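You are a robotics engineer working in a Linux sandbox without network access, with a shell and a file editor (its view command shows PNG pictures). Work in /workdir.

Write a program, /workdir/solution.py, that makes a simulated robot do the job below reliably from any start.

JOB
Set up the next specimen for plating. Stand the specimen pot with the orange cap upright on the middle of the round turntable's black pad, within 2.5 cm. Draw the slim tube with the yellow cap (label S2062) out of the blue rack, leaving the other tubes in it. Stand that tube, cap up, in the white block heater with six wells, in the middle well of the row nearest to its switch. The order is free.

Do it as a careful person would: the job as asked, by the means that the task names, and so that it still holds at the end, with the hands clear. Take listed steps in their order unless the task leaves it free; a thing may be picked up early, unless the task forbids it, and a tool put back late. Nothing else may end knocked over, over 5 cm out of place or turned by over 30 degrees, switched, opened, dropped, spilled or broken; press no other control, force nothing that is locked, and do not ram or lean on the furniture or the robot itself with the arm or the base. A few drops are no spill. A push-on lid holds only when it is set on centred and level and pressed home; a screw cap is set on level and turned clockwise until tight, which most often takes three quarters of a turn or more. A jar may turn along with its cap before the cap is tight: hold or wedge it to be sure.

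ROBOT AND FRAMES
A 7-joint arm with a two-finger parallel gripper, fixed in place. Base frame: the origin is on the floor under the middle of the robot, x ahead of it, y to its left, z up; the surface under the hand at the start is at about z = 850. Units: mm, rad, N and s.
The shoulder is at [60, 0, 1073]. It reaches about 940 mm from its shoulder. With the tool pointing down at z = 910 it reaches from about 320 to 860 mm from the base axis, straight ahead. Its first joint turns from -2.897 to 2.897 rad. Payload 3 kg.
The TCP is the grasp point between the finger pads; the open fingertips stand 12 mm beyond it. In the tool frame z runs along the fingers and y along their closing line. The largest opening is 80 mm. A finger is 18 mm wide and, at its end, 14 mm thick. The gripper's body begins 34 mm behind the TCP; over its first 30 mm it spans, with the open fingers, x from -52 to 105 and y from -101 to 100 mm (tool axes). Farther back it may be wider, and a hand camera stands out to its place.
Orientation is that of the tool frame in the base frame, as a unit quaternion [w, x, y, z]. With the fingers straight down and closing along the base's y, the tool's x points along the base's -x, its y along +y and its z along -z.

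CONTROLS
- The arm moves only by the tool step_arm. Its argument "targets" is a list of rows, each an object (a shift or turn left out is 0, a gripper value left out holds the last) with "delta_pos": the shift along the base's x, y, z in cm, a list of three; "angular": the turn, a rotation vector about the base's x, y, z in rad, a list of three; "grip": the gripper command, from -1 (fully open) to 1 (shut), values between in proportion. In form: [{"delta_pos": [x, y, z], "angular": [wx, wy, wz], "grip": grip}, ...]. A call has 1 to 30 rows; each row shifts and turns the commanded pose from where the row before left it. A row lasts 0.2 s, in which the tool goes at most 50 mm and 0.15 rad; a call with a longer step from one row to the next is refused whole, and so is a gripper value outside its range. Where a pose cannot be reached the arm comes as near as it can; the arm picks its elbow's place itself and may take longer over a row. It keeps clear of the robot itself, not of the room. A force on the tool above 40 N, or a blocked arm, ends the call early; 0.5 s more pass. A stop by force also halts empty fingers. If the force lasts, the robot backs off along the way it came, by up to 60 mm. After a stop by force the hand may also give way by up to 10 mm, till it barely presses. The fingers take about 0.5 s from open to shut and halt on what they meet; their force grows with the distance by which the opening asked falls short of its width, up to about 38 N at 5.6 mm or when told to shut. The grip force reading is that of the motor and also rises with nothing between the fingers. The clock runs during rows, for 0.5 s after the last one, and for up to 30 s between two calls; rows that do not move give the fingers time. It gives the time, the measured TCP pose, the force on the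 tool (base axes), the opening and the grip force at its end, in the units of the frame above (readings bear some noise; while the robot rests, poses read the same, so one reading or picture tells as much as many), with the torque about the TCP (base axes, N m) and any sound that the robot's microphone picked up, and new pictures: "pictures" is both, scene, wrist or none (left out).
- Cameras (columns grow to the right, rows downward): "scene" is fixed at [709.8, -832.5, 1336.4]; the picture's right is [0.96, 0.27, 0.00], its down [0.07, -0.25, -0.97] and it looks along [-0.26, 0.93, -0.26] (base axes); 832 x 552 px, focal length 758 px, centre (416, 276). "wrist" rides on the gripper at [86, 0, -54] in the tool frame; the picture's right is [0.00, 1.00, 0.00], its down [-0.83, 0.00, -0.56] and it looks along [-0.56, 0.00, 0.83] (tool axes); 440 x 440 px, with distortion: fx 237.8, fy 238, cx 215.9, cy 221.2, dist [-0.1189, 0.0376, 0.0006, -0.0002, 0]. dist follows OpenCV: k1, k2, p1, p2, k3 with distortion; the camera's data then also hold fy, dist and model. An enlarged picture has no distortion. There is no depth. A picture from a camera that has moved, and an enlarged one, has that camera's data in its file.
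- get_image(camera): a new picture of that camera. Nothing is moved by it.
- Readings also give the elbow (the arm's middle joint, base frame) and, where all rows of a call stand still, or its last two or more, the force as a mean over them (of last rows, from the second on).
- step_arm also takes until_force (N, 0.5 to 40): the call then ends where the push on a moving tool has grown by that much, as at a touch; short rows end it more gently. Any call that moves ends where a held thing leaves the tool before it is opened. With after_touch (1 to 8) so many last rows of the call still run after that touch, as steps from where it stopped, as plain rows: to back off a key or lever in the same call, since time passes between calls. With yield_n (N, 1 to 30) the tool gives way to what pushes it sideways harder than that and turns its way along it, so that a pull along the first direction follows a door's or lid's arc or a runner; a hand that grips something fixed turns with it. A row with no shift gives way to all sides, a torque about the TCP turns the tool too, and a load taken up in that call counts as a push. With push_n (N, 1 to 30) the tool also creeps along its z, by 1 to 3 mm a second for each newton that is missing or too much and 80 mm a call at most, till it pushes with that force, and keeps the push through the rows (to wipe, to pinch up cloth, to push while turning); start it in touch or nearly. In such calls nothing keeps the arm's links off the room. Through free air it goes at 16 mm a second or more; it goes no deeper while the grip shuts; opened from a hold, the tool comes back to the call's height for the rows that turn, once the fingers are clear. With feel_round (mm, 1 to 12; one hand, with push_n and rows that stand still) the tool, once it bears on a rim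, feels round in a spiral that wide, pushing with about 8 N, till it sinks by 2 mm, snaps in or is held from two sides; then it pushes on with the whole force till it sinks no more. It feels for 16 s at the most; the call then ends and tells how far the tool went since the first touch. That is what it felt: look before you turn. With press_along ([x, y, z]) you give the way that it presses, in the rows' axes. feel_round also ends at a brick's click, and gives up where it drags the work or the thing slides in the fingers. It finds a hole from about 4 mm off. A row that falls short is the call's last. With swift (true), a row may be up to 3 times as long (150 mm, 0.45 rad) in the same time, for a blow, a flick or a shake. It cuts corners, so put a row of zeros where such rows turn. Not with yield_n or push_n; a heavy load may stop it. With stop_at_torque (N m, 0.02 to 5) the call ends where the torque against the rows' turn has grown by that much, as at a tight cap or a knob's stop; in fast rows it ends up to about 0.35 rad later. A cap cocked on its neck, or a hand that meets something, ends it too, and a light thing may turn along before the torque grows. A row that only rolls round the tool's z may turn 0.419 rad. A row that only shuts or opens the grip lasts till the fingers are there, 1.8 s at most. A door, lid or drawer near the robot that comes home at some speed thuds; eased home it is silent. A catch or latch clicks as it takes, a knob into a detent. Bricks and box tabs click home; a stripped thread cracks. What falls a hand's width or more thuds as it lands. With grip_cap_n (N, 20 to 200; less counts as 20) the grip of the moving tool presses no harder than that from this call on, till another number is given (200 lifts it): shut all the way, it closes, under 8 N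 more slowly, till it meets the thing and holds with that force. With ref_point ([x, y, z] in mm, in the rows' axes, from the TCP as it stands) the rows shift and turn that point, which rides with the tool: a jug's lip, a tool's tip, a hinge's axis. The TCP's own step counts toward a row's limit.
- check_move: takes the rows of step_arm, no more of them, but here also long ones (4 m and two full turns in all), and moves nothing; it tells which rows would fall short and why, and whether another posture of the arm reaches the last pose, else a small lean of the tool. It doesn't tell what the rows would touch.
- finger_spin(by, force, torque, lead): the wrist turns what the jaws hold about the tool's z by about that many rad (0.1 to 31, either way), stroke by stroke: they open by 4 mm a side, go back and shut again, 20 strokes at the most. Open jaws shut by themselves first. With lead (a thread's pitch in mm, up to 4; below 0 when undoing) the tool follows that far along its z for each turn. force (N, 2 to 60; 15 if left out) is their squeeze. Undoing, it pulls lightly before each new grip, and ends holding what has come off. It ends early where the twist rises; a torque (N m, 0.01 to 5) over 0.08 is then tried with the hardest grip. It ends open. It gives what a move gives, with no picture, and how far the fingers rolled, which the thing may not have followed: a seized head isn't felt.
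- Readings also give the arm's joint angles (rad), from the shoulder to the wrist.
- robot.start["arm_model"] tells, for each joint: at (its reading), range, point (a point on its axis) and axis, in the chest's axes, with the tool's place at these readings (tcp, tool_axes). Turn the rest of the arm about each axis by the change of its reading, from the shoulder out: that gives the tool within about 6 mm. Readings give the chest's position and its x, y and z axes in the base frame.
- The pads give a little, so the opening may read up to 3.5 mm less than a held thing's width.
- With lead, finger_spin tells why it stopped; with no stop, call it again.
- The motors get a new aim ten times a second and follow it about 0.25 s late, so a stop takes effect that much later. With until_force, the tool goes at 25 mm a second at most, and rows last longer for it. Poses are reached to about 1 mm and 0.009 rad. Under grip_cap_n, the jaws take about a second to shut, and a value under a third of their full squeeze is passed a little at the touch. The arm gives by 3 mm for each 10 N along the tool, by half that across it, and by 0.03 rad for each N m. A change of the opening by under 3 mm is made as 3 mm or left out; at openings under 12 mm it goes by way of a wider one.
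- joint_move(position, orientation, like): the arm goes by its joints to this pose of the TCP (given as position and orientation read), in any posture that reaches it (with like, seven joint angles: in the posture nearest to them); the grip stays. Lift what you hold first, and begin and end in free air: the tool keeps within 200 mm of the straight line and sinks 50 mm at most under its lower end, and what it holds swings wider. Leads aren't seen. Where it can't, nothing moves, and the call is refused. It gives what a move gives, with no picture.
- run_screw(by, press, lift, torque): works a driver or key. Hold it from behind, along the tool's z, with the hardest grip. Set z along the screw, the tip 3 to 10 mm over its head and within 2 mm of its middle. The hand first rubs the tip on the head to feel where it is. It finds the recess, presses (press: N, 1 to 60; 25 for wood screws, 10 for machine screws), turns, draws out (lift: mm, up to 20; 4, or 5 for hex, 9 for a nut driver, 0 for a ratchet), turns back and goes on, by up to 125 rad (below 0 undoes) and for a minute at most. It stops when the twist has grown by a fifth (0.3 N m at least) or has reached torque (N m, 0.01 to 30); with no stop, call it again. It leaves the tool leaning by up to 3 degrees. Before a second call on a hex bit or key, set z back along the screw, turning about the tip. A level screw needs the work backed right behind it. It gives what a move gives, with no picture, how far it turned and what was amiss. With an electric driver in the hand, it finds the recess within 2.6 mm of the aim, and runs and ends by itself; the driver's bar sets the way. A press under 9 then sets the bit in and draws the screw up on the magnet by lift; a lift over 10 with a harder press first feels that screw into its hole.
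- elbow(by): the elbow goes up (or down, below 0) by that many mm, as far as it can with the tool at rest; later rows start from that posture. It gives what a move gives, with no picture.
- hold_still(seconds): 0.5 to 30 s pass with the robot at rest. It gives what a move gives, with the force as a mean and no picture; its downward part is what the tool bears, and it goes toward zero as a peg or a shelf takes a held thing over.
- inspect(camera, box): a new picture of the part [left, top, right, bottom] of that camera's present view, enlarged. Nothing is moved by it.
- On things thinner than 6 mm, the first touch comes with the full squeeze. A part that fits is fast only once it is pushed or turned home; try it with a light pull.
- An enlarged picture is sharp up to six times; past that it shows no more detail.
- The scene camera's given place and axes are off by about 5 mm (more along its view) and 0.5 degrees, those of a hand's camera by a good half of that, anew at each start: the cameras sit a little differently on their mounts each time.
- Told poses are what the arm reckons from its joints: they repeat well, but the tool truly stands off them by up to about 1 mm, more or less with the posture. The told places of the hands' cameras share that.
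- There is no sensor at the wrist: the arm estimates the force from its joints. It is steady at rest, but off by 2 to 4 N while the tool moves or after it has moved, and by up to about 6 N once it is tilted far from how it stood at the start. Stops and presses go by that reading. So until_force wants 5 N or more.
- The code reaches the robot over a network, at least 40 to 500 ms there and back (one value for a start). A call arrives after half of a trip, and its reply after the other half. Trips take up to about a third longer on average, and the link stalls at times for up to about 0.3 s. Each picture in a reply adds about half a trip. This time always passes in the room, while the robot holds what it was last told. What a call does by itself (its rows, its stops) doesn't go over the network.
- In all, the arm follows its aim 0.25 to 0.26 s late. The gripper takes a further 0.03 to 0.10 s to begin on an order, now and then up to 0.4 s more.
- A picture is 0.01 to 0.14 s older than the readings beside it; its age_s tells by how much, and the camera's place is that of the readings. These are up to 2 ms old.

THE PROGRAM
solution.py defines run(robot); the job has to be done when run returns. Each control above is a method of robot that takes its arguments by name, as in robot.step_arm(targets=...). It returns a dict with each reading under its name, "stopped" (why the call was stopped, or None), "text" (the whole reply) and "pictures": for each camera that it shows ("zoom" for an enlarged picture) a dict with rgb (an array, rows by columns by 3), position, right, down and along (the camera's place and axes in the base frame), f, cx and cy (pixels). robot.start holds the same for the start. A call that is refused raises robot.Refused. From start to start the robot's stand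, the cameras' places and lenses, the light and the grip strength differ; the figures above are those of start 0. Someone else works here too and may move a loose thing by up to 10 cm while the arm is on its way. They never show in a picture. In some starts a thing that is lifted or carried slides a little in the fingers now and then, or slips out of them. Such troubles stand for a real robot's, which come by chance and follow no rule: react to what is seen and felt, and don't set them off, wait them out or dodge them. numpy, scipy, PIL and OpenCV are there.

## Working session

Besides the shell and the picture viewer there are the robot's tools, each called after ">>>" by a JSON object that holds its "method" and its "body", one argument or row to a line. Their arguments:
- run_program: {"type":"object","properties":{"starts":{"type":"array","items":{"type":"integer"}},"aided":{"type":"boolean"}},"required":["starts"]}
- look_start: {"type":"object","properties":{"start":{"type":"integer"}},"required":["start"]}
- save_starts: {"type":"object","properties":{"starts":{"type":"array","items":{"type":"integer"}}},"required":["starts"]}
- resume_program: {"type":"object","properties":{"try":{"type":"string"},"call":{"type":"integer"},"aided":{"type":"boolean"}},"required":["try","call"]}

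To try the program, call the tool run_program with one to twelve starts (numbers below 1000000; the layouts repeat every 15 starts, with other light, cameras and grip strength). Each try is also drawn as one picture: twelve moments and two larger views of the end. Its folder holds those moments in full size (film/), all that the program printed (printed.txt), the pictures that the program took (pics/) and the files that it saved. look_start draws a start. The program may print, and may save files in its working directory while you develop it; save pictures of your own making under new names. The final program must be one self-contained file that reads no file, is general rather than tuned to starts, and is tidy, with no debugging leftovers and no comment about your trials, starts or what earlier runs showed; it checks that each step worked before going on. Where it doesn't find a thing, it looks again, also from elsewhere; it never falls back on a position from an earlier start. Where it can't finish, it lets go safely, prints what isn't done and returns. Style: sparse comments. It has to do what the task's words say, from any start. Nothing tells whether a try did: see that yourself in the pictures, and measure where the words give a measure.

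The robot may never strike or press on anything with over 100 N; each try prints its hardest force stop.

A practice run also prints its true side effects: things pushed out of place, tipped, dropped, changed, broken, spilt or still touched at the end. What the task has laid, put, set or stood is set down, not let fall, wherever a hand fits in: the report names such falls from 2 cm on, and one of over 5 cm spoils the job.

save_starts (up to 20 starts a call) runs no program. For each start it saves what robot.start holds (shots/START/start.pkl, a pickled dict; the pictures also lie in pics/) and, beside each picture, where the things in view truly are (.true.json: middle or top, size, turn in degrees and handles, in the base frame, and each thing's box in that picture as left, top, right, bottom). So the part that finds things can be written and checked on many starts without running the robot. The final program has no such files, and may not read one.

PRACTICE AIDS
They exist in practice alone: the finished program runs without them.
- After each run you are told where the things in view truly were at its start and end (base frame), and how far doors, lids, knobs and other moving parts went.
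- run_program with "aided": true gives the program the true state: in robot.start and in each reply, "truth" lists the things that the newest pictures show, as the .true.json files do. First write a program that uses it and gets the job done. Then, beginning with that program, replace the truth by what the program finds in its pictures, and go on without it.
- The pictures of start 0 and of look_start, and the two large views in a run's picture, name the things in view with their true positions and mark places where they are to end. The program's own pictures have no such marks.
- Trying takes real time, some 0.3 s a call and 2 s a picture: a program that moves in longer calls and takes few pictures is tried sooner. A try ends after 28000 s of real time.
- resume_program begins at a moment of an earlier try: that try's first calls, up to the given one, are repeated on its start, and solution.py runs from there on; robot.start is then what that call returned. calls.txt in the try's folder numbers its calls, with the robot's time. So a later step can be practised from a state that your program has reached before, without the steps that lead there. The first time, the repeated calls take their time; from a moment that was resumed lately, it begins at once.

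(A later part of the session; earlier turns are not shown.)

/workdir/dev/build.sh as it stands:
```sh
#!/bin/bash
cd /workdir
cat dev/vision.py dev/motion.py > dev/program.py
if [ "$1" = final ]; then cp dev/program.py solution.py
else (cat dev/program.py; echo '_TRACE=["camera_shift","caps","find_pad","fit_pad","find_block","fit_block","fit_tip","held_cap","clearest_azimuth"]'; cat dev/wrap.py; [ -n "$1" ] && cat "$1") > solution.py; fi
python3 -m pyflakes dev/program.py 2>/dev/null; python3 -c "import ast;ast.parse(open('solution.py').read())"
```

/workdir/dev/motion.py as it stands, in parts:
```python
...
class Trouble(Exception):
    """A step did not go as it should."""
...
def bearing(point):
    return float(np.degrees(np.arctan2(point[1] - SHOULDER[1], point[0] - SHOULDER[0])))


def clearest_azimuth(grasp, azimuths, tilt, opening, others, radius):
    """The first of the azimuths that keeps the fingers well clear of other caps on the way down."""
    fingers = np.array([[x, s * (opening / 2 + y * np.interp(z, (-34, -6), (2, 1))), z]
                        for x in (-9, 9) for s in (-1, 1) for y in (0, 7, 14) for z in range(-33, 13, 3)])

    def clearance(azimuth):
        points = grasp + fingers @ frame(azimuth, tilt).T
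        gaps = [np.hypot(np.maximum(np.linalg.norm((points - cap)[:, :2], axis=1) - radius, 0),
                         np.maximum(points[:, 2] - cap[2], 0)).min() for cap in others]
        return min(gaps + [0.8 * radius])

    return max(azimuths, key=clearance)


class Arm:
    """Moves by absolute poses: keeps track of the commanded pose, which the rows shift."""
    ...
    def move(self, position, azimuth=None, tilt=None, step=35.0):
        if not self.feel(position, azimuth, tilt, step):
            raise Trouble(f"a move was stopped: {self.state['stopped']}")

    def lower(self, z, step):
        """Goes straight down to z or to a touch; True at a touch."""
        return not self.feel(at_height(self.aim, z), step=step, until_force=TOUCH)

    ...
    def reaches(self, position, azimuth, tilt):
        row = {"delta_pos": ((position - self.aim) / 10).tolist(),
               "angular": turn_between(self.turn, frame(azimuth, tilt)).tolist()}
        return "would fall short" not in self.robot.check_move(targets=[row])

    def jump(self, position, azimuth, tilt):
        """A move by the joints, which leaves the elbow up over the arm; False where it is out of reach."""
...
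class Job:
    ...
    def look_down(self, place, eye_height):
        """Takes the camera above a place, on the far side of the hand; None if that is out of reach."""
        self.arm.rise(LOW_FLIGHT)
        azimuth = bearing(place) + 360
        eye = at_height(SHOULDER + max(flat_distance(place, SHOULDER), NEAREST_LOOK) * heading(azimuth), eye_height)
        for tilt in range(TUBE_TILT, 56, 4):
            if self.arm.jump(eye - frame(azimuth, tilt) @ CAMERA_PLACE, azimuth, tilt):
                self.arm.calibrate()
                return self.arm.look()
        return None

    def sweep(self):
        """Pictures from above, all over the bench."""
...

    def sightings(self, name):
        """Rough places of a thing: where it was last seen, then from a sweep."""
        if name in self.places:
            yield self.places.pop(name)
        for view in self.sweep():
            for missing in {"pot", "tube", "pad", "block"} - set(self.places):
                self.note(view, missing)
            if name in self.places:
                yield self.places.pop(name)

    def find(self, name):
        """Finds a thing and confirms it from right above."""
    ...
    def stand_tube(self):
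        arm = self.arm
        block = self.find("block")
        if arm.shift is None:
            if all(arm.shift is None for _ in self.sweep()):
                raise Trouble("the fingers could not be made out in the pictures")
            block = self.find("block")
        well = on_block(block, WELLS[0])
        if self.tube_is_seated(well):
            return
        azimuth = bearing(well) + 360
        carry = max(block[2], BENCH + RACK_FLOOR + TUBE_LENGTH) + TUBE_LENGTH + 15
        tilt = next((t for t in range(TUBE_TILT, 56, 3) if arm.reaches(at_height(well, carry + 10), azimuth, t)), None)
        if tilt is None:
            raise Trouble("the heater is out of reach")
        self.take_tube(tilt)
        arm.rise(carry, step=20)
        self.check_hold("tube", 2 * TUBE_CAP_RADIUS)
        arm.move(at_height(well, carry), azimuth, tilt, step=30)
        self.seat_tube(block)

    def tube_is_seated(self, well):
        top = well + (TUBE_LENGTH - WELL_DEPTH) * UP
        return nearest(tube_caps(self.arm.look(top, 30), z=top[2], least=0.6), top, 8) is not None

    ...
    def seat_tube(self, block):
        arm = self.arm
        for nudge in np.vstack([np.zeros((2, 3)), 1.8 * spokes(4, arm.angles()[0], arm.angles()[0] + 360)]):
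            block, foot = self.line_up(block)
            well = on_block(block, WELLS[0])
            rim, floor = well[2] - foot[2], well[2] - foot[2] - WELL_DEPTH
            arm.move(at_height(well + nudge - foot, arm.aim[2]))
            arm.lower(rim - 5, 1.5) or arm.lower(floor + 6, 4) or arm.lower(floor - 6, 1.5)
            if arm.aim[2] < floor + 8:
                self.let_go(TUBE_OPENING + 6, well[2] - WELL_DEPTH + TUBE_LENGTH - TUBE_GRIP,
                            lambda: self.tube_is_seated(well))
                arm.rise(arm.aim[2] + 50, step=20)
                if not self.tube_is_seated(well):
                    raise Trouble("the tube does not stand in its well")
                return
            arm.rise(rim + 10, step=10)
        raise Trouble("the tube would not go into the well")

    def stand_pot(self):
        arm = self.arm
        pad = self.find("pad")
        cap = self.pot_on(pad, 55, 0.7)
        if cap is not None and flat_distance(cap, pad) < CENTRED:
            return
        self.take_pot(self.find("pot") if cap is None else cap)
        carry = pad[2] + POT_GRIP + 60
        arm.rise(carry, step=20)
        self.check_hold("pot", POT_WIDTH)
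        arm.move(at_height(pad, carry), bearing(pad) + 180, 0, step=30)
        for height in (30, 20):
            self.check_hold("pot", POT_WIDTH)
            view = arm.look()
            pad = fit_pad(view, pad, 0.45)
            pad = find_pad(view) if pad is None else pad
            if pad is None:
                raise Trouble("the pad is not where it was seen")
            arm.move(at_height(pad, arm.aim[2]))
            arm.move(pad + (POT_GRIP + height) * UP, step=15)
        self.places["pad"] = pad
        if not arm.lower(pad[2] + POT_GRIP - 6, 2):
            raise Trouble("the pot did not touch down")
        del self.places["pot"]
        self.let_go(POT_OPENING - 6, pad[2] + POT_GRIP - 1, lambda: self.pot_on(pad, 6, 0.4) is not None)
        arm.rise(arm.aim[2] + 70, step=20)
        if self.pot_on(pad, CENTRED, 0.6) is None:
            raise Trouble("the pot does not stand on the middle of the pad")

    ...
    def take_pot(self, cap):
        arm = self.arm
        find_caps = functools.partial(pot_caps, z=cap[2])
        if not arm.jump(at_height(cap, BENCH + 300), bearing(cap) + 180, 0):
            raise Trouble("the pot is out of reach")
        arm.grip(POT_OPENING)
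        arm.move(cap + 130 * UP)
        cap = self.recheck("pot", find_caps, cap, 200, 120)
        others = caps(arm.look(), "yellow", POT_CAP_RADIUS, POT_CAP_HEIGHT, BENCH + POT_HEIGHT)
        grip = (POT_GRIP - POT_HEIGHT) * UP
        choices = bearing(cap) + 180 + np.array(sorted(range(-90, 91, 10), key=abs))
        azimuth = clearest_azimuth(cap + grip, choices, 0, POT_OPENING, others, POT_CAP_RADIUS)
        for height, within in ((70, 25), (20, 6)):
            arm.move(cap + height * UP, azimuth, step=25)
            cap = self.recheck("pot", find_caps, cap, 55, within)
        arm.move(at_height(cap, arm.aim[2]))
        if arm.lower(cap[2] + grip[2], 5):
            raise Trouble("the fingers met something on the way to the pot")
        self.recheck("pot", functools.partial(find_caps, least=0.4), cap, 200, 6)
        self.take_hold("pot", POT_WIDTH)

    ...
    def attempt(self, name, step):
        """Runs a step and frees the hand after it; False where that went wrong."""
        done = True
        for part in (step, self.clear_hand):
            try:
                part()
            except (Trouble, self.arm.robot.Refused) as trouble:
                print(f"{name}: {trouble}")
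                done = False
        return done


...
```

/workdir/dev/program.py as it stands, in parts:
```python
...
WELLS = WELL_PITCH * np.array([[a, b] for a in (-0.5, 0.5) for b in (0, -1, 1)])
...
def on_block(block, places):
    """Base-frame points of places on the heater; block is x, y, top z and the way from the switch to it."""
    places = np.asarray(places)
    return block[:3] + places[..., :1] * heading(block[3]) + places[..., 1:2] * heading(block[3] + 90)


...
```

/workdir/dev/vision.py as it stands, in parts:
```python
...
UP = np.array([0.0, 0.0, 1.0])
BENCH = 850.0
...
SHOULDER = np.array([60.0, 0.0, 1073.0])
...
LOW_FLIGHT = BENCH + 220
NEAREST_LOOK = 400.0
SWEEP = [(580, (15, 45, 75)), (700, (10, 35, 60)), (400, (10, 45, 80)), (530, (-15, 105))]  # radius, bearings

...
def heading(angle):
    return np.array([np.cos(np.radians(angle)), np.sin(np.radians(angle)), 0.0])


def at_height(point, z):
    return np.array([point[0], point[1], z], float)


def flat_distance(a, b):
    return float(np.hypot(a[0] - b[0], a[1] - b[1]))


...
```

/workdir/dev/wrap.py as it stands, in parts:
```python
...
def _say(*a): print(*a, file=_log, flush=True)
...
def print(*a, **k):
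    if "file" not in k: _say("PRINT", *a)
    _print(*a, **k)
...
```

```bash
cd /workdir && for s in 305 302; do grep "===\|PRINT\|grip 1.00\|STOP\|clearest\|Trace\|Error\|REFUSED" runs/015_start$s/log.txt | cut -c1-150 | sed 's/clearest_azimuth.*->/az/'; done
```

```text
=== case 0
    clearest_azimuth [[378.8 165.5 893. ],[207.4 197.4 217.4 187.4 227.4 177.4 237.4 167.4 247.4 157.4 257.4 147.4 267.4 137.4 277.4 127.4 287.4 117.4
30.0 step_arm n=2 grip 1.00 p=[378.1, 166.2, 891.9] F=[-0.8, -0.2, 1.0] op=33.2/40.9 q=[0.4, -0.2, 0.0, 2.9, 0.0, 0.5, -0.0]   
39.1 step_arm n=29  p=[325.3, 112.7, 892.1] F=[0.2, -0.1, 1.7] op=33.2/41.3 q=[1.0, -0.5, -0.8, 3.0, -0.7, 0.6, 0.5] STOP stopped in row 29: the force
    clearest_azimuth [[325.8 112.4 893. ],[202.9 192.9 212.9 182.9 222.9 172.9 232.9 162.9 242.9 152.9 252.9 142.9 262.9 132.9 272.9 122.9 282.9 112.9
72.3 step_arm n=2 grip 1.00 p=[325.5, 112.8, 893.6] F=[-0.6, -2.0, 1.4] op=33.2/40.9 q=[-0.2, -0.6, 0.8, 3.0, 0.7, 0.6, -0.4]   
83.9 step_arm n=14  p=[622.4, 212.3, 925.8] F=[0.6, -2.0, 3.0] op=33.2/41.1 q=[-0.4, 0.5, 0.8, 2.0, -0.5, 0.9, 0.3] STOP stopped in row 12: the force 
PRINT case 0 True [ 0.1  0.2 71.5]
=== case 1
    clearest_azimuth [[623.2 211.8 925. ],[200.6 190.6 210.6 180.6 220.6 170.6 230.6 160.6 240.6 150.6 250.6 140.6 260.6 130.6 270.6 120.6 280.6 110.6
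114.7 step_arm n=2 grip 1.00 p=[622.1, 212.2, 925.5] F=[0.3, 0.3, 1.3] op=33.2/41.0 q=[0.4, 0.3, -0.0, 2.0, 0.0, 0.8, -0.0]   
124.9 step_arm n=29  p=[448.1, 94.9, 893.1] F=[-0.3, 0.0, 2.7] op=33.2/40.4 q=[0.3, -0.1, -0.1, 2.7, -0.0, 0.5, 1.0] STOP stopped in row 29: the force
    clearest_azimuth [[447.3 94.4 893. ],[193.7 183.7 203.7 173.7 213.7 163.7 223.7 153.7 233.7 143.7 243.7 133.7 253.7 123.7 263.7 113.7 273.7 103.7 
156.9 step_arm n=2 grip 1.00 p=[447.3, 94.7, 893.1] F=[0.1, -1.6, 2.4] op=34.2/41.3 q=[0.2, -0.1, 0.0, 2.7, 0.0, 0.5, 0.5]   
168.2 step_arm n=14  p=[622.4, 212.1, 925.5] F=[-0.6, -0.3, 2.9] op=34.0/41.0 q=[0.3, 0.3, 0.1, 2.0, -0.0, 0.8, 0.0] STOP stopped in row 13: the force
PRINT case 1 True [ 0.2  0.6 71.5]
=== case 2
    clearest_azimuth [[623.3 211.9 925. ],[200.6 190.6 210.6 180.6 220.6 170.6 230.6 160.6 240.6 150.6 250.6 140.6 260.6 130.6 270.6 120.6 280.6 110.6
198.7 step_arm n=2 grip 1.00 p=[622.6, 212.2, 923.9] F=[-1.1, -0.5, 1.3] op=34.0/40.3 q=[0.4, 0.3, -0.0, 2.0, 0.0, 0.8, -0.0]   
207.5 step_arm n=29  p=[468.8, 208.5, 902.5] F=[-1.4, -1.5, 2.6] op=33.4/40.6 q=[0.4, 0.0, 0.0, 2.5, 0.0, 0.6, -0.0] STOP stopped in row 26: the force
    clearest_azimuth [[467.9 209.6 893. ],[207.2 197.2 217.2 187.2 227.2 177.2 237.2 167.2 247.2 157.2 257.2 147.2 267.2 137.2 277.2 127.2 287.2 117.2
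241.8 step_arm n=2 grip 1.00 p=[467.0, 210.1, 892.5] F=[-0.3, -0.3, 3.2] op=33.2/40.7 q=[0.4, 0.1, 0.1, 2.5, -0.0, 0.6, -0.0]   
252.8 step_arm n=14  p=[622.1, 212.3, 924.9] F=[-1.7, -2.1, 2.4] op=33.2/40.9 q=[0.4, 0.3, -0.0, 2.0, 0.0, 0.8, -0.0] STOP stopped in row 14: the forc
PRINT case 2 True [ 0.2  0.9 71.5]
=== case 3
    clearest_azimuth [[623. 212.1 925. ],[200.6 190.6 210.6 180.6 220.6 170.6 230.6 160.6 240.6 150.6 250.6 140.6 260.6 130.6 270.6 120.6 280.6 110.6 
283.4 step_arm n=2 grip 1.00 p=[622.4, 212.5, 924.8] F=[-0.3, -1.2, 0.7] op=33.2/41.7 q=[0.4, 0.3, -0.0, 2.0, 0.0, 0.8, -0.0]   
293.7 step_arm n=29  p=[307.4, 237.4, 892.5] F=[0.3, -1.3, 2.7] op=33.2/40.9 q=[0.6, -0.3, 0.2, 2.9, 0.1, 0.5, -0.1] STOP stopped in row 29: the force
    clearest_azimuth [[308.2 237.3 893. ],[223.7 213.7 233.7 203.7 243.7 193.7 253.7 183.7 263.7 173.7 273.7 163.7 283.7 153.7 293.7 143.7 303.7 133.7
322.9 step_arm n=2 grip 1.00 p=[306.6, 236.9, 893.2] F=[-1.5, -1.6, 2.4] op=33.2/40.7 q=[0.6, -0.3, 0.2, 2.9, 0.1, 0.5, -0.1]   
334.9 step_arm n=14  p=[622.5, 212.3, 925.4] F=[-1.9, -0.9, 3.3] op=33.2/40.9 q=[0.4, 0.3, -0.1, 2.0, 0.0, 0.8, -0.0] STOP stopped in row 13: the forc
PRINT case 3 True [ 0.7  1.1 71.5]
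=== case 0
    clearest_azimuth [[518.9 236.1 893. ],[207.2 197.2 217.2 187.2 227.2 177.2 237.2 167.2 247.2 157.2 257.2 147.2 267.2 137.2 277.2 127.2 287.2 117.2
22.6 step_arm n=2 grip 1.00 p=[520.4, 237.1, 893.3] F=[-0.2, -0.1, 0.8] op=33.1/39.5 q=[0.4, 0.2, 0.1, 2.3, -0.0, 0.6, 0.0]   
31.1 step_arm n=29  p=[468.0, 185.2, 902.4] F=[-0.9, -1.4, 4.0] op=33.3/39.3 q=[0.4, 0.0, -0.0, 2.6, -0.0, 0.6, 0.0] STOP stopped in row 26: the force
    clearest_azimuth [[467.6 182. 893. ],[204.1 194.1 214.1 184.1 224.1 174.1 234.1 164.1 244.1 154.1 254.1 144.1 264.1 134.1 274.1 124.1 284.1 114.1 
62.8 step_arm n=2 grip 1.00 p=[468.2, 182.4, 892.1] F=[-0.8, -0.5, 2.2] op=33.1/39.3 q=[0.4, 0.0, 0.1, 2.6, 0.0, 0.5, 0.0]   
74.3 step_arm n=14  p=[763.4, 282.9, 924.5] F=[-1.6, 0.2, 2.5] op=33.1/39.1 q=[0.4, 0.8, 0.0, 1.2, -0.0, 1.1, 0.0] STOP stopped in row 14: the force o
PRINT case 0 True [-0.1 -0.4 71.5]
=== case 1
joint_move REFUSED it found no way there; nothing moved
```

```bash
cd /workdir && python3 - <<'EOF'
s=open('dev/motion.py').read()
s=s.replace('''def clearest_azimuth(''','''def toward(place, z, least=0.0, most=np.inf):
    """The point at height z over the place, shifted along its bearing to keep a distance from the shoulder."""
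    return at_height(SHOULDER + np.clip(flat_distance(place, SHOULDER), least, most) * heading(bearing(place)), z)


def clearest_azimuth(''')
s=s.replace('''        azimuth = bearing(place) + 360
        eye = at_height(SHOULDER + max(flat_distance(place, SHOULDER), NEAREST_LOOK) * heading(azimuth), eye_height)
''','''        eye, azimuth = toward(place, eye_height, least=400), bearing(place) + 360
''')
s=s.replace('''        if not arm.jump(at_height(cap, BENCH + 300), bearing(cap) + 180, 0):''','''        if not arm.jump(toward(cap, BENCH + 300, most=600), bearing(cap) + 180, 0):''')
s=s.replace('''        arm.move(cap + 130 * UP)
''','''        arm.move(at_height(cap, LOW_FLIGHT))
''')
open('dev/motion.py','w').write(s)
s=open('dev/vision.py').read()
s=s.replace("NEAREST_LOOK = 400.0\n","")
open('dev/vision.py','w').write(s)
EOF
cat > dev/e10.py <<'EOF'

# faults, each injected once
import collections as _c
_k=_c.Counter()
def _once(n, at=1):
    _k[n]+=1
    if _k[n]==at: _say('=== FAULT',n); return True
    return False
_find=Job.find
def _find2(self,name):
    r=_find(self,name)
    if name=='tube' and _once('rack moved'): r=r+60*heading(200); self.places[name]=r
    return r
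Job.find=_find2
_sight=Job.sight_well
def _sight2(self,block):
    if _once('heater lost',2): raise Trouble('the heater is not where it was seen')
    return _sight(self,block)
Job.sight_well=_sight2
_line=Job.line_up
def _line2(self,block):
    b,f=_line(self,block)
    if _once('rim hit'): f=f+7*heading(100)
    return b,f
Job.line_up=_line2
_fit=fit_pad
def fit_pad(view,guess,least):
    r=_fit(view,guess,least)
    if view.tcp[2]<1000:
        if _k['pad lost']==0 and _once('pad lost'): raise Trouble('the pad is not where it was seen')
        if view.tcp[2]<965 and _once('off centre'): r=r+20*heading(60)
    return r
EOF
dev/build.sh dev/e10.py
```

```text
(no output)
```

>>> {"method": "run_program", "body": {
  "starts": [302,305,308]
}}

```text
start 302: the program ran to its end; ended at 252 s after 211 calls; force stops 0; side effects: none; picture: runs/016_start302/film.png
truly, at the start (base frame, mm): specimen pot middle [520.0, 237.0, 884.0], turned 135.0 degrees; turntable's pad top [764.0, 283.0, 882.0], turned 135.0 degrees; sample tube middle [435.0, 630.0, 903.0], turned -32.0 degrees; block heater's middle front well top [735.0, 594.0, 900.0], turned 135.0 degrees; pot cap middle [626.0, 131.0, 915.0], turned 135.0 degrees; specimen pot middle [626.0, 131.0, 884.0], turned 135.0 degrees; pot cap middle [520.0, 237.0, 915.0], turned 135.0 degrees
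truly, at the end (base frame, mm): specimen pot middle [764.0, 282.0, 916.0], turned 129.0 degrees; turntable's pad top [764.0, 283.0, 882.0], turned 135.0 degrees; sample tube middle [737.0, 595.0, 949.0], turned 10.0 degrees; block heater's middle front well top [735.0, 594.0, 900.0], turned 135.0 degrees; pot cap middle [764.0, 282.0, 947.0], turned 129.0 degrees; wire loop middle [855.0, 179.0, 960.0], turned 135.0 degrees; turntable disc middle [764.0, 283.0, 877.0], turned to -0.4 degrees (shut 0.0, open 360.0); wire loop middle [886.0, 148.0, 960.0], turned 135.0 degrees; pot cap middle [626.0, 131.0, 915.0], turned 135.0 degrees; plate turntable middle [764.0, 283.0, 860.0], turned -45.0 degrees; steriliser switch middle [838.0, 385.0, 897.0], turned to 0.0 degrees (shut 0.0, open 90.0); petri dish lid middle [665.0, 382.0, 861.0], turned -45.0 degrees; specimen pot middle [626.0, 131.0, 884.0], turned 135.0 degrees; blood agar dish middle [665.0, 382.0, 857.0], turned -45.0 degrees; loop stand middle [866.0, 159.0, 872.0], turned -45.0 degrees; loop steriliser middle [884.0, 417.0, 936.0], turned -45.0 degrees
truly, parts that move: turntable disc turns from 0 (shut) to 360 (open) degrees: 0 at the start, -0.7 to 0 on the way, -0.4 at the end; block heater switch turns from 0 (shut) to 90 (open) degrees: 0 at the start, 0 to 0 on the way, 0 at the end; mixer cup slides from 0 (shut) to 4 (open) mm: -0 at the start, -0 to -0 on the way, -0 at the end; steriliser switch turns from 0 (shut) to 90 (open) degrees: 0 at the start, 0 to 0 on the way, 0 at the end; vortex mixer switch turns from 0 (shut) to 90 (open) degrees: 0 at the start, 0 to 0 on the way, 0 at the end
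the tube in the heater: the tube is not where it was seen
the pot on the turntable: the pad is not where it was seen
the tube in the heater: the heater is not where it was seen
Done.

start 305: the program ran to its end; ended at 267 s after 208 calls; force stops 0; side effects: none; picture: runs/016_start305/film.png
truly, at the start (base frame, mm): specimen pot middle [378.0, 166.0, 884.0], turned 135.0 degrees; turntable's pad top [622.0, 212.0, 882.0], turned 135.0 degrees; sample tube middle [293.0, 559.0, 903.0], turned -32.0 degrees; block heater's middle front well top [594.0, 523.0, 900.0], turned 135.0 degrees; tube cap middle [268.0, 534.0, 948.0], turned -65.0 degrees; tube cap middle [293.0, 508.0, 948.0], turned -54.0 degrees; tube cap middle [268.0, 585.0, 948.0], turned -43.0 degrees; tube cap middle [293.0, 559.0, 948.0], turned -32.0 degrees; sample tube middle [268.0, 534.0, 903.0], turned -65.0 degrees; tube cap middle [344.0, 508.0, 948.0], turned -21.0 degrees; sample tube middle [293.0, 508.0, 903.0], turned -54.0 degrees; sample tube middle [268.0, 585.0, 903.0], turned -43.0 degrees; blue tube rack middle [293.0, 534.0, 875.0], turned -45.0 degrees; sample tube middle [344.0, 508.0, 903.0], turned -21.0 degrees; white tube rack middle [159.0, 668.0, 875.0], turned -45.0 degrees
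truly, at the end (base frame, mm): specimen pot middle [623.0, 212.0, 916.0], turned 129.0 degrees; turntable's pad top [622.0, 212.0, 882.0], turned 135.0 degrees; sample tube middle [594.0, 524.0, 949.0], turned 13.0 degrees; block heater's middle front well top [594.0, 523.0, 900.0], turned 135.0 degrees; pot cap middle [623.0, 212.0, 947.0], turned 129.0 degrees; wire loop middle [714.0, 108.0, 960.0], turned 135.0 degrees; turntable disc middle [622.0, 212.0, 877.0], turned to 0.2 degrees (shut 0.0, open 360.0); wire loop middle [745.0, 77.0, 960.0], turned 135.0 degrees; pot cap middle [484.0, 60.0, 915.0], turned 135.0 degrees; plate turntable middle [622.0, 212.0, 860.0], turned -45.0 degrees; steriliser switch middle [697.0, 315.0, 897.0], turned to 0.0 degrees (shut 0.0, open 90.0); petri dish lid middle [523.0, 311.0, 861.0], turned -45.0 degrees; specimen pot middle [484.0, 60.0, 884.0], turned 135.0 degrees; blood agar dish middle [523.0, 311.0, 857.0], turned -45.0 degrees; loop stand middle [725.0, 88.0, 872.0], turned -45.0 degrees; loop steriliser middle [742.0, 346.0, 936.0], turned -45.0 degrees
truly, parts that move: vortex mixer switch turns from 0 (shut) to 90 (open) degrees: 0 at the start, 0 to 0 on the way, 0 at the end; block heater switch turns from 0 (shut) to 90 (open) degrees: 0 at the start, 0 to 0 on the way, 0 at the end; mixer cup slides from 0 (shut) to 4 (open) mm: -0 at the start, -0 to -0 on the way, -0 at the end; steriliser switch turns from 0 (shut) to 90 (open) degrees: 0 at the start, 0 to 0 on the way, 0 at the end; turntable disc turns from 0 (shut) to 360 (open) degrees: 0 at the start, -0.1 to 0.2 on the way, 0.2 at the end
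the tube in the heater: the tube is not where it was seen
the pot on the turntable: the pad is not where it was seen
the tube in the heater: the heater is not where it was seen
Done.

start 308: the program ran to its end; ended at 336 s after 208 calls; force stops 0; side effects: none; picture: runs/016_start308/film.png
truly, at the start (base frame, mm): specimen pot middle [484.0, 272.0, 884.0], turned 135.0 degrees; turntable's pad top [728.0, 318.0, 882.0], turned 135.0 degrees; sample tube middle [400.0, 665.0, 903.0], turned -32.0 degrees; block heater's middle front well top [700.0, 629.0, 900.0], turned 135.0 degrees; pot cap middle [590.0, 166.0, 915.0], turned 135.0 degrees; specimen pot middle [590.0, 166.0, 884.0], turned 135.0 degrees; pot cap middle [484.0, 272.0, 915.0], turned 135.0 degrees
truly, at the end (base frame, mm): specimen pot middle [729.0, 318.0, 916.0], turned 130.0 degrees; turntable's pad top [728.0, 318.0, 882.0], turned 134.0 degrees; sample tube middle [700.0, 629.0, 949.0], turned 14.0 degrees; block heater's middle front well top [700.0, 629.0, 900.0], turned 135.0 degrees; pot cap middle [729.0, 318.0, 947.0], turned 130.0 degrees; wire loop middle [820.0, 215.0, 960.0], turned 135.0 degrees; turntable disc middle [728.0, 318.0, 877.0], turned to -1.5 degrees (shut 0.0, open 360.0); wire loop middle [851.0, 183.0, 960.0], turned 135.0 degrees; pot cap middle [590.0, 166.0, 915.0], turned 135.0 degrees; plate turntable middle [728.0, 318.0, 860.0], turned -45.0 degrees; steriliser switch middle [803.0, 421.0, 897.0], turned to 0.0 degrees (shut 0.0, open 90.0); petri dish lid middle [629.0, 417.0, 861.0], turned -45.0 degrees; specimen pot middle [590.0, 166.0, 884.0], turned 135.0 degrees; blood agar dish middle [629.0, 417.0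, 857.0], turned -45.0 degrees; loop stand middle [831.0, 194.0, 872.0], turned -45.0 degrees; loop steriliser middle [849.0, 453.0, 936.0], turned -45.0 degrees
truly, parts that move: turntable disc turns from 0 (shut) to 360 (open) degrees: 0 at the start, -1.5 to 0 on the way, -1.5 at the end; block heater switch turns from 0 (shut) to 90 (open) degrees: 0 at the start, 0 to 0 on the way, 0 at the end; mixer cup slides from 0 (shut) to 4 (open) mm: -0 at the start, -0 to -0 on the way, -0 at the end; vortex mixer switch turns from 0 (shut) to 90 (open) degrees: 0 at the start, 0 to 0 on the way, 0 at the end; steriliser switch turns from 0 (shut) to 90 (open) degrees: 0 at the start, 0 to 0 on the way, 0 at the end
the tube in the heater: the tube is not where it was seen
the pot on the turntable: the pad is not where it was seen
the tube in the heater: the heater is not where it was seen
Done.
```

```bash
cd /workdir && for s in 302 305 308; do echo "## $s"; grep "===\|PRINT\|grip 1.00\|STOP\|Trace\|Error\|REFUSED" runs/016_start$s/log.txt | cut -c1-100 ; done
```

```text
## 302
=== FAULT rack moved
PRINT the tube in the heater: the tube is not where it was seen
43.5 step_arm n=2 grip 1.00 p=[519.5, 237.2, 893.7] F=[-0.6, 0.7, 1.3] op=33.1/39.1 q=[0.4, 0.2, 0.1
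=== FAULT pad lost
PRINT the pot on the turntable: the pad is not where it was seen
60.1 step_arm n=12  p=[519.8, 236.0, 893.7] F=[-1.2, -0.4, 1.9] op=33.1/38.8 q=[0.4, 0.2, 0.0, 2.3, 
88.9 step_arm n=2 grip 1.00 p=[435.6, 629.6, 951.7] F=[-0.3, -0.7, 2.8] op=17.7/39.0 q=[1.3, 0.6, -0
=== FAULT heater lost
PRINT the tube in the heater: the heater is not where it was seen
107.7 step_arm n=11  p=[435.4, 631.2, 951.5] F=[-0.4, -2.7, 2.4] op=17.7/38.8 q=[1.3, 0.6, -0.2, 1.6
135.5 step_arm n=2 grip 1.00 p=[520.3, 236.1, 892.4] F=[-0.4, 0.1, 1.1] op=33.1/39.2 q=[0.5, 0.2, 0.
=== FAULT off centre
146.4 step_arm n=14  p=[773.6, 300.4, 924.4] F=[-0.2, -1.2, 2.3] op=33.1/39.2 q=[0.4, 0.9, -0.0, 1.1
174.8 step_arm n=2 grip 1.00 p=[435.1, 631.8, 951.4] F=[0.2, -1.9, 1.9] op=17.7/39.1 q=[1.3, 0.6, -0
=== FAULT rim hit
187.9 step_arm n=8  p=[738.2, 588.0, 1039.2] F=[0.1, -1.8, 2.7] op=17.7/39.3 q=[0.6, 1.0, 0.2, 0.8, 
225.9 step_arm n=2 grip 1.00 p=[773.7, 300.2, 924.6] F=[-1.5, 0.3, 1.4] op=33.3/39.6 q=[0.4, 0.9, -0
234.8 step_arm n=14  p=[763.7, 282.4, 924.5] F=[-1.3, 0.1, 2.7] op=33.1/39.5 q=[0.4, 0.8, -0.0, 1.2,
PRINT Done.
## 305
=== FAULT rack moved
PRINT the tube in the heater: the tube is not where it was seen
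48.2 step_arm n=2 grip 1.00 p=[377.9, 166.2, 893.1] F=[-1.5, -1.9, 2.2] op=33.2/40.9 q=[0.4, -0.2, 0
=== FAULT pad lost
PRINT the pot on the turntable: the pad is not where it was seen
65.0 step_arm n=12  p=[378.2, 166.5, 902.3] F=[-1.3, -1.0, 3.0] op=33.2/41.1 q=[0.5, -0.2, 0.0, 2.8,
96.3 step_arm n=2 grip 1.00 p=[294.7, 559.3, 951.6] F=[-0.9, 0.5, 1.0] op=17.5/41.2 q=[1.1, 0.3, 0.2
=== FAULT heater lost
PRINT the tube in the heater: the heater is not where it was seen
117.1 step_arm n=12  p=[294.9, 559.4, 951.7] F=[-2.2, 0.1, 1.0] op=17.7/41.0 q=[1.2, 0.3, 0.1, 2.1, 
146.6 step_arm n=2 grip 1.00 p=[378.4, 166.5, 893.6] F=[-0.1, -0.7, 2.8] op=33.2/40.8 q=[0.4, -0.2, 
=== FAULT off centre
158.0 step_arm n=14  p=[632.2, 229.4, 925.8] F=[0.7, -1.2, 2.3] op=33.2/41.4 q=[0.4, 0.4, -0.0, 2.0,
188.4 step_arm n=2 grip 1.00 p=[294.1, 558.5, 952.0] F=[-1.3, 0.7, 0.7] op=17.5/40.6 q=[1.1, 0.3, 0.
=== FAULT rim hit
199.9 step_arm n=9  p=[597.1, 516.0, 1040.2] F=[-1.0, -0.2, 2.2] op=17.5/40.5 q=[0.5, 0.4, 0.3, 1.8,
212.3 step_arm n=9  p=[595.7, 523.9, 998.0] F=[-1.1, 0.0, 1.1] op=17.5/41.5 q=[0.5, 0.5, 0.2, 1.8, -
239.5 step_arm n=2 grip 1.00 p=[631.5, 229.6, 925.4] F=[-0.7, -1.6, 1.7] op=33.2/41.0 q=[0.4, 0.4, -
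248.3 step_arm n=14  p=[622.5, 211.9, 934.6] F=[-1.4, -2.1, 2.9] op=33.2/41.2 q=[0.4, 0.3, -0.0, 2.0
PRINT Done.
## 308
=== FAULT rack moved
PRINT the tube in the heater: the tube is not where it was seen
59.1 step_arm n=2 grip 1.00 p=[483.8, 271.5, 892.3] F=[1.5, -1.3, 3.5] op=33.9/34.2 q=[0.5, 0.2, 0.1
=== FAULT pad lost
PRINT the pot on the turntable: the pad is not where it was seen
80.2 step_arm n=12  p=[484.5, 271.3, 892.5] F=[1.1, 0.1, 3.6] op=33.9/34.8 q=[0.5, 0.2, 0.1, 2.4, -0
119.5 step_arm n=2 grip 1.00 p=[399.9, 665.0, 952.3] F=[-0.5, 1.7, 2.2] op=17.6/35.4 q=[1.4, 0.7, -0
=== FAULT heater lost
PRINT the tube in the heater: the heater is not where it was seen
141.4 step_arm n=12  p=[399.5, 664.8, 952.5] F=[0.7, 1.2, 2.6] op=17.7/34.9 q=[1.4, 0.7, -0.2, 1.5, 
178.6 step_arm n=2 grip 1.00 p=[485.3, 271.0, 892.4] F=[0.5, 1.3, 2.2] op=33.8/35.2 q=[0.6, 0.2, 0.0
=== FAULT off centre
192.9 step_arm n=14  p=[737.8, 334.4, 924.6] F=[1.9, -0.4, 4.1] op=33.7/34.4 q=[0.5, 0.8, -0.0, 1.2,
232.4 step_arm n=2 grip 1.00 p=[400.9, 665.8, 951.9] F=[-0.2, 1.4, 2.0] op=17.6/34.7 q=[1.4, 0.7, -0
=== FAULT rim hit
247.9 step_arm n=9  p=[702.6, 623.5, 1039.8] F=[0.5, 0.8, 4.1] op=17.6/34.6 q=[0.7, 1.0, 0.2, 0.8, -
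262.3 step_arm n=9  p=[701.4, 630.9, 997.9] F=[-0.2, -0.3, 4.2] op=17.6/34.9 q=[0.7, 1.1, 0.2, 0.8, 
298.8 step_arm n=2 grip 1.00 p=[737.0, 333.8, 924.9] F=[2.2, 2.5, 2.9] op=33.7/34.9 q=[0.5, 0.8, -0.
311.2 step_arm n=14  p=[728.6, 317.6, 924.8] F=[1.0, 0.8, 3.2] op=33.7/35.4 q=[0.4, 0.8, -0.0, 1.3, 
PRINT Done.
```

```bash
cd /workdir && python3 - <<'EOF'
s=open('dev/motion.py').read()
s=s.replace('''            arm.lower(rim - 5, 1.5) or arm.lower(floor + 6, 4) or arm.lower(floor - 6, 1.5)
''','''            for z, step in ((rim - 5, 1.5), (floor + 6, 4), (floor - 6, 1.5)):
                if arm.lower(z, step):
                    break
''')
s=s.replace('''        block = self.find("block")
        if arm.shift is None:
            if all(arm.shift is None for _ in self.sweep()):
                raise Trouble("the fingers could not be made out in the pictures")
            block = self.find("block")
        well = on_block(block, WELLS[0])
        if self.tube_is_seated(well):
            return
''','''        block = self.find("block")
        well = on_block(block, WELLS[0])
        if self.tube_is_seated(well):
            return
        self.ensure_calibration()
''')
s=s.replace('''    def sightings(self, name):''','''    def ensure_calibration(self):
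        """Every look from above tries to calibrate, so a sweep tries other backgrounds."""
        views = self.sweep()
        while self.arm.shift is None:
            if next(views, None) is None:
                raise Trouble("the fingers could not be made out in the pictures")

    def sightings(self, name):''')
s=s.replace('''        del self.places["pot"]
''','''        self.places.pop("pot", None)
''')
s=s.replace('''except (Trouble, self.arm.robot.Refused) as trouble:''','''except (Trouble, ValueError, self.arm.robot.Refused) as trouble:''')
s=s.replace("z=top[2], least=0.6), top, 8)","z=top[2]), top, 8)")
open('dev/motion.py','w').write(s)
EOF
dev/build.sh && awk 'length>120' dev/program.py; grep -n "check_move" dev/program.py; grep -h check_move runs/0*/log.txt | sort | uniq -c; sed -n 1,40p dev/program.py; cat runs/013_start302/calls.txt | sed -n 8,14p | cut -c1-200
```

```text
478:        return "would fall short" not in self.robot.check_move(targets=[row])
     46 check_move every row is in reach
"""Stands the orange-capped pot on the turntable and the yellow-capped tube in the block heater."""
import contextlib
import functools
import itertools

import cv2
import numpy as np
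from scipy.ndimage import map_coordinates, maximum_filter
from scipy.optimize import least_squares
from scipy.spatial.transform import Rotation

# Lengths in mm, angles in degrees.
UP = np.array([0.0, 0.0, 1.0])
BENCH = 850.0
POT_HEIGHT, POT_CAP_RADIUS, POT_CAP_HEIGHT, POT_WIDTH = 71.5, 20.7, 13.0, 35.0
PAD_HEIGHT, PAD_RADIUS = 32.0, 41.7
TUBE_LENGTH, TUBE_RADIUS, TUBE_CAP_RADIUS, TUBE_CAP_HEIGHT = 101.0, 8.0, 9.0, 14.0
RACK_HEIGHT, RACK_FLOOR = 50.0, 4.0
BLOCK_HEIGHT, WELL_RADIUS, WELL_DEPTH, WELL_PITCH = 92.0, 9.5, 42.0, 36.0
# Places on the heater: from the block's middle, away from the switch side and to the left.
WELLS = WELL_PITCH * np.array([[a, b] for a in (-0.5, 0.5) for b in (0, -1, 1)])
KNOB, DISPLAY = np.array([-85.0, 36.0, -27.0]), np.array([-82.0, -27.0, -37.0])
# In the tool frame: the corner of a finger's rubber pad (y from its face), and the camera's told place.
RUBBER_CORNER = np.array([9.6, 9.0, 9.0])
CAMERA_PLACE = np.array([86.3, 0.0, -54.7])
CAMERA_AXES = Rotation.from_euler("zy", [90, -34.25], degrees=True).as_matrix()
SHOULDER = np.array([60.0, 0.0, 1073.0])

TUBE_TILT, TUBE_GRIP, TUBE_OPENING = 36, 3.0, 28.0  # grip: below the cap's top
POT_GRIP, POT_OPENING = 43.0, 64.0  # grip: above the foot
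CENTRED = 12.0
ROUNDS = 6
TOUCH = 6.0  # N
LOW_FLIGHT = BENCH + 220
SWEEP = [(580, (15, 45, 75)), (700, (10, 35, 60)), (400, (10, 45, 80)), (530, (-15, 105))]  # radius, bearings

HUES = {"orange": (8, 32), "yellow": (33, 62), "red": (-25, 8), "green": (90, 165), "blue": (195, 245)}


def heading(angle):
8 16.0 s inspect
9 16.2 s inspect
10 16.3 s check_move
11 19.3 s joint_move
12 19.4 s get_image
13 19.6 s inspect
14 21.1 s step_arm
```

```bash
cd /workdir && python3 - <<'EOF'
s=open('dev/motion.py').read()
s=s.replace('''"would fall short" not in self.robot.check_move(targets=[row])''','''"would fall short" not in self.robot.check_move(targets=[row])["text"]''')
s=s.replace('''        block = self.find("block")
        well = on_block(block, WELLS[0])
        if self.tube_is_seated(well):
            return
        self.ensure_calibration()
''','''        self.ensure_calibration()
        block = self.find("block")
        well = on_block(block, WELLS[0])
        if self.tube_is_seated(well):
            return
''')
open('dev/motion.py','w').write(s)
EOF
cat > dev/e11.py <<'EOF'

def run(robot):
    arm=Arm(robot); job=Job(arm)
    job.ensure_calibration()
    for r in (860,900,930,960,1100):
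        p=at_height(SHOULDER+r*heading(42),1081)
        print(r,[int(arm.reaches(p,402,t)) for t in range(36,56,3)])
    row={"delta_pos":[60,60,0]}
    o=robot.check_move(targets=[row]); print(type(o),list(o),o['text'])
EOF
dev/build.sh dev/e11.py
```

```text
(no output)
```

>>> {"method": "run_program", "body": {
  "starts": [302]
}}

```text
start 302: the program ran to its end; ended at 7 s after 39 calls; force stops 0; side effects: none; picture: runs/017_start302/film.png
truly, at the start (base frame, mm): specimen pot middle [520.0, 237.0, 884.0], turned 135.0 degrees; turntable's pad top [764.0, 283.0, 882.0], turned 135.0 degrees; sample tube middle [435.0, 630.0, 903.0], turned -32.0 degrees; block heater's middle front well top [735.0, 594.0, 900.0], turned 135.0 degrees; pot cap middle [626.0, 131.0, 915.0], turned 135.0 degrees; specimen pot middle [626.0, 131.0, 884.0], turned 135.0 degrees; pot cap middle [520.0, 237.0, 915.0], turned 135.0 degrees
truly, at the end (base frame, mm): specimen pot middle [520.0, 237.0, 884.0], turned 135.0 degrees; turntable's pad top [764.0, 283.0, 882.0], turned 135.0 degrees; sample tube middle [435.0, 630.0, 903.0], turned -32.0 degrees; block heater's middle front well top [735.0, 594.0, 900.0], turned 135.0 degrees; pot cap middle [626.0, 131.0, 915.0], turned 135.0 degrees; pot cap middle [520.0, 237.0, 915.0], turned 135.0 degrees; specimen pot middle [626.0, 131.0, 884.0], turned 135.0 degrees; wire loop middle [855.0, 179.0, 960.0], turned 135.0 degrees; wire loop middle [886.0, 148.0, 960.0], turned 135.0 degrees; turntable disc middle [764.0, 283.0, 877.0], turned to 0.0 degrees (shut 0.0, open 360.0); plate turntable middle [764.0, 283.0, 860.0], turned -45.0 degrees; petri dish lid middle [665.0, 382.0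, 861.0], turned -45.0 degrees; blood agar dish middle [665.0, 382.0, 857.0], turned -45.0 degrees; loop stand middle [866.0, 159.0, 872.0], turned -45.0 degrees
truly, parts that move: turntable disc turns from 0 (shut) to 360 (open) degrees: 0 at the start, 0 to 0 on the way, 0 at the end
860 [1, 1, 1, 1, 1, 1, 1]
900 [1, 1, 1, 1, 1, 1, 1]
930 [0, 0, 0, 0, 0, 1, 1]
960 [0, 0, 0, 0, 0, 0, 0]
1100 [0, 0, 0, 0, 0, 0, 0]
<class 'dict'> ['stopped', 'text', 'would fall short', 'pictures'] would fall short: row 1 (row 1: the arm is stretched; short by 492.0 mm and 0.0 rad; no clear posture reaches the last pose from here)
```

```bash
cd /workdir && dev/build.sh final && md5sum solution.py && wc -l solution.py && grep -n "open(\|pickle\|truth\|#" solution.py; python3 -m pyflakes solution.py 2>&1 | head
```

```text
6114adf2af116d8fa81915e2efcc7a52  solution.py
809 solution.py
12:# Lengths in mm, angles in degrees.
20:# Places on the heater: from the block's middle, away from the switch side and to the left.
23:# In the tool frame: the corner of a finger's rubber pad (y from its face), and the camera's told place.
29:TUBE_TILT, TUBE_GRIP, TUBE_OPENING = 36, 3.0, 28.0  # grip: below the cap's top
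30:POT_GRIP, POT_OPENING = 43.0, 64.0  # grip: above the foot
33:TOUCH = 6.0  # N
35:SWEEP = [(580, (15, 45, 75)), (700, (10, 35, 60)), (400, (10, 45, 80)), (530, (-15, 105))]  # radius, bearings
61:# ---------------------------------------------------------------- pictures
174:# ---------------------------------------------------------------- things
377:# ---------------------------------------------------------------- arm
518:# ---------------------------------------------------------------- the job
python3.13: No module named pyflakes
```

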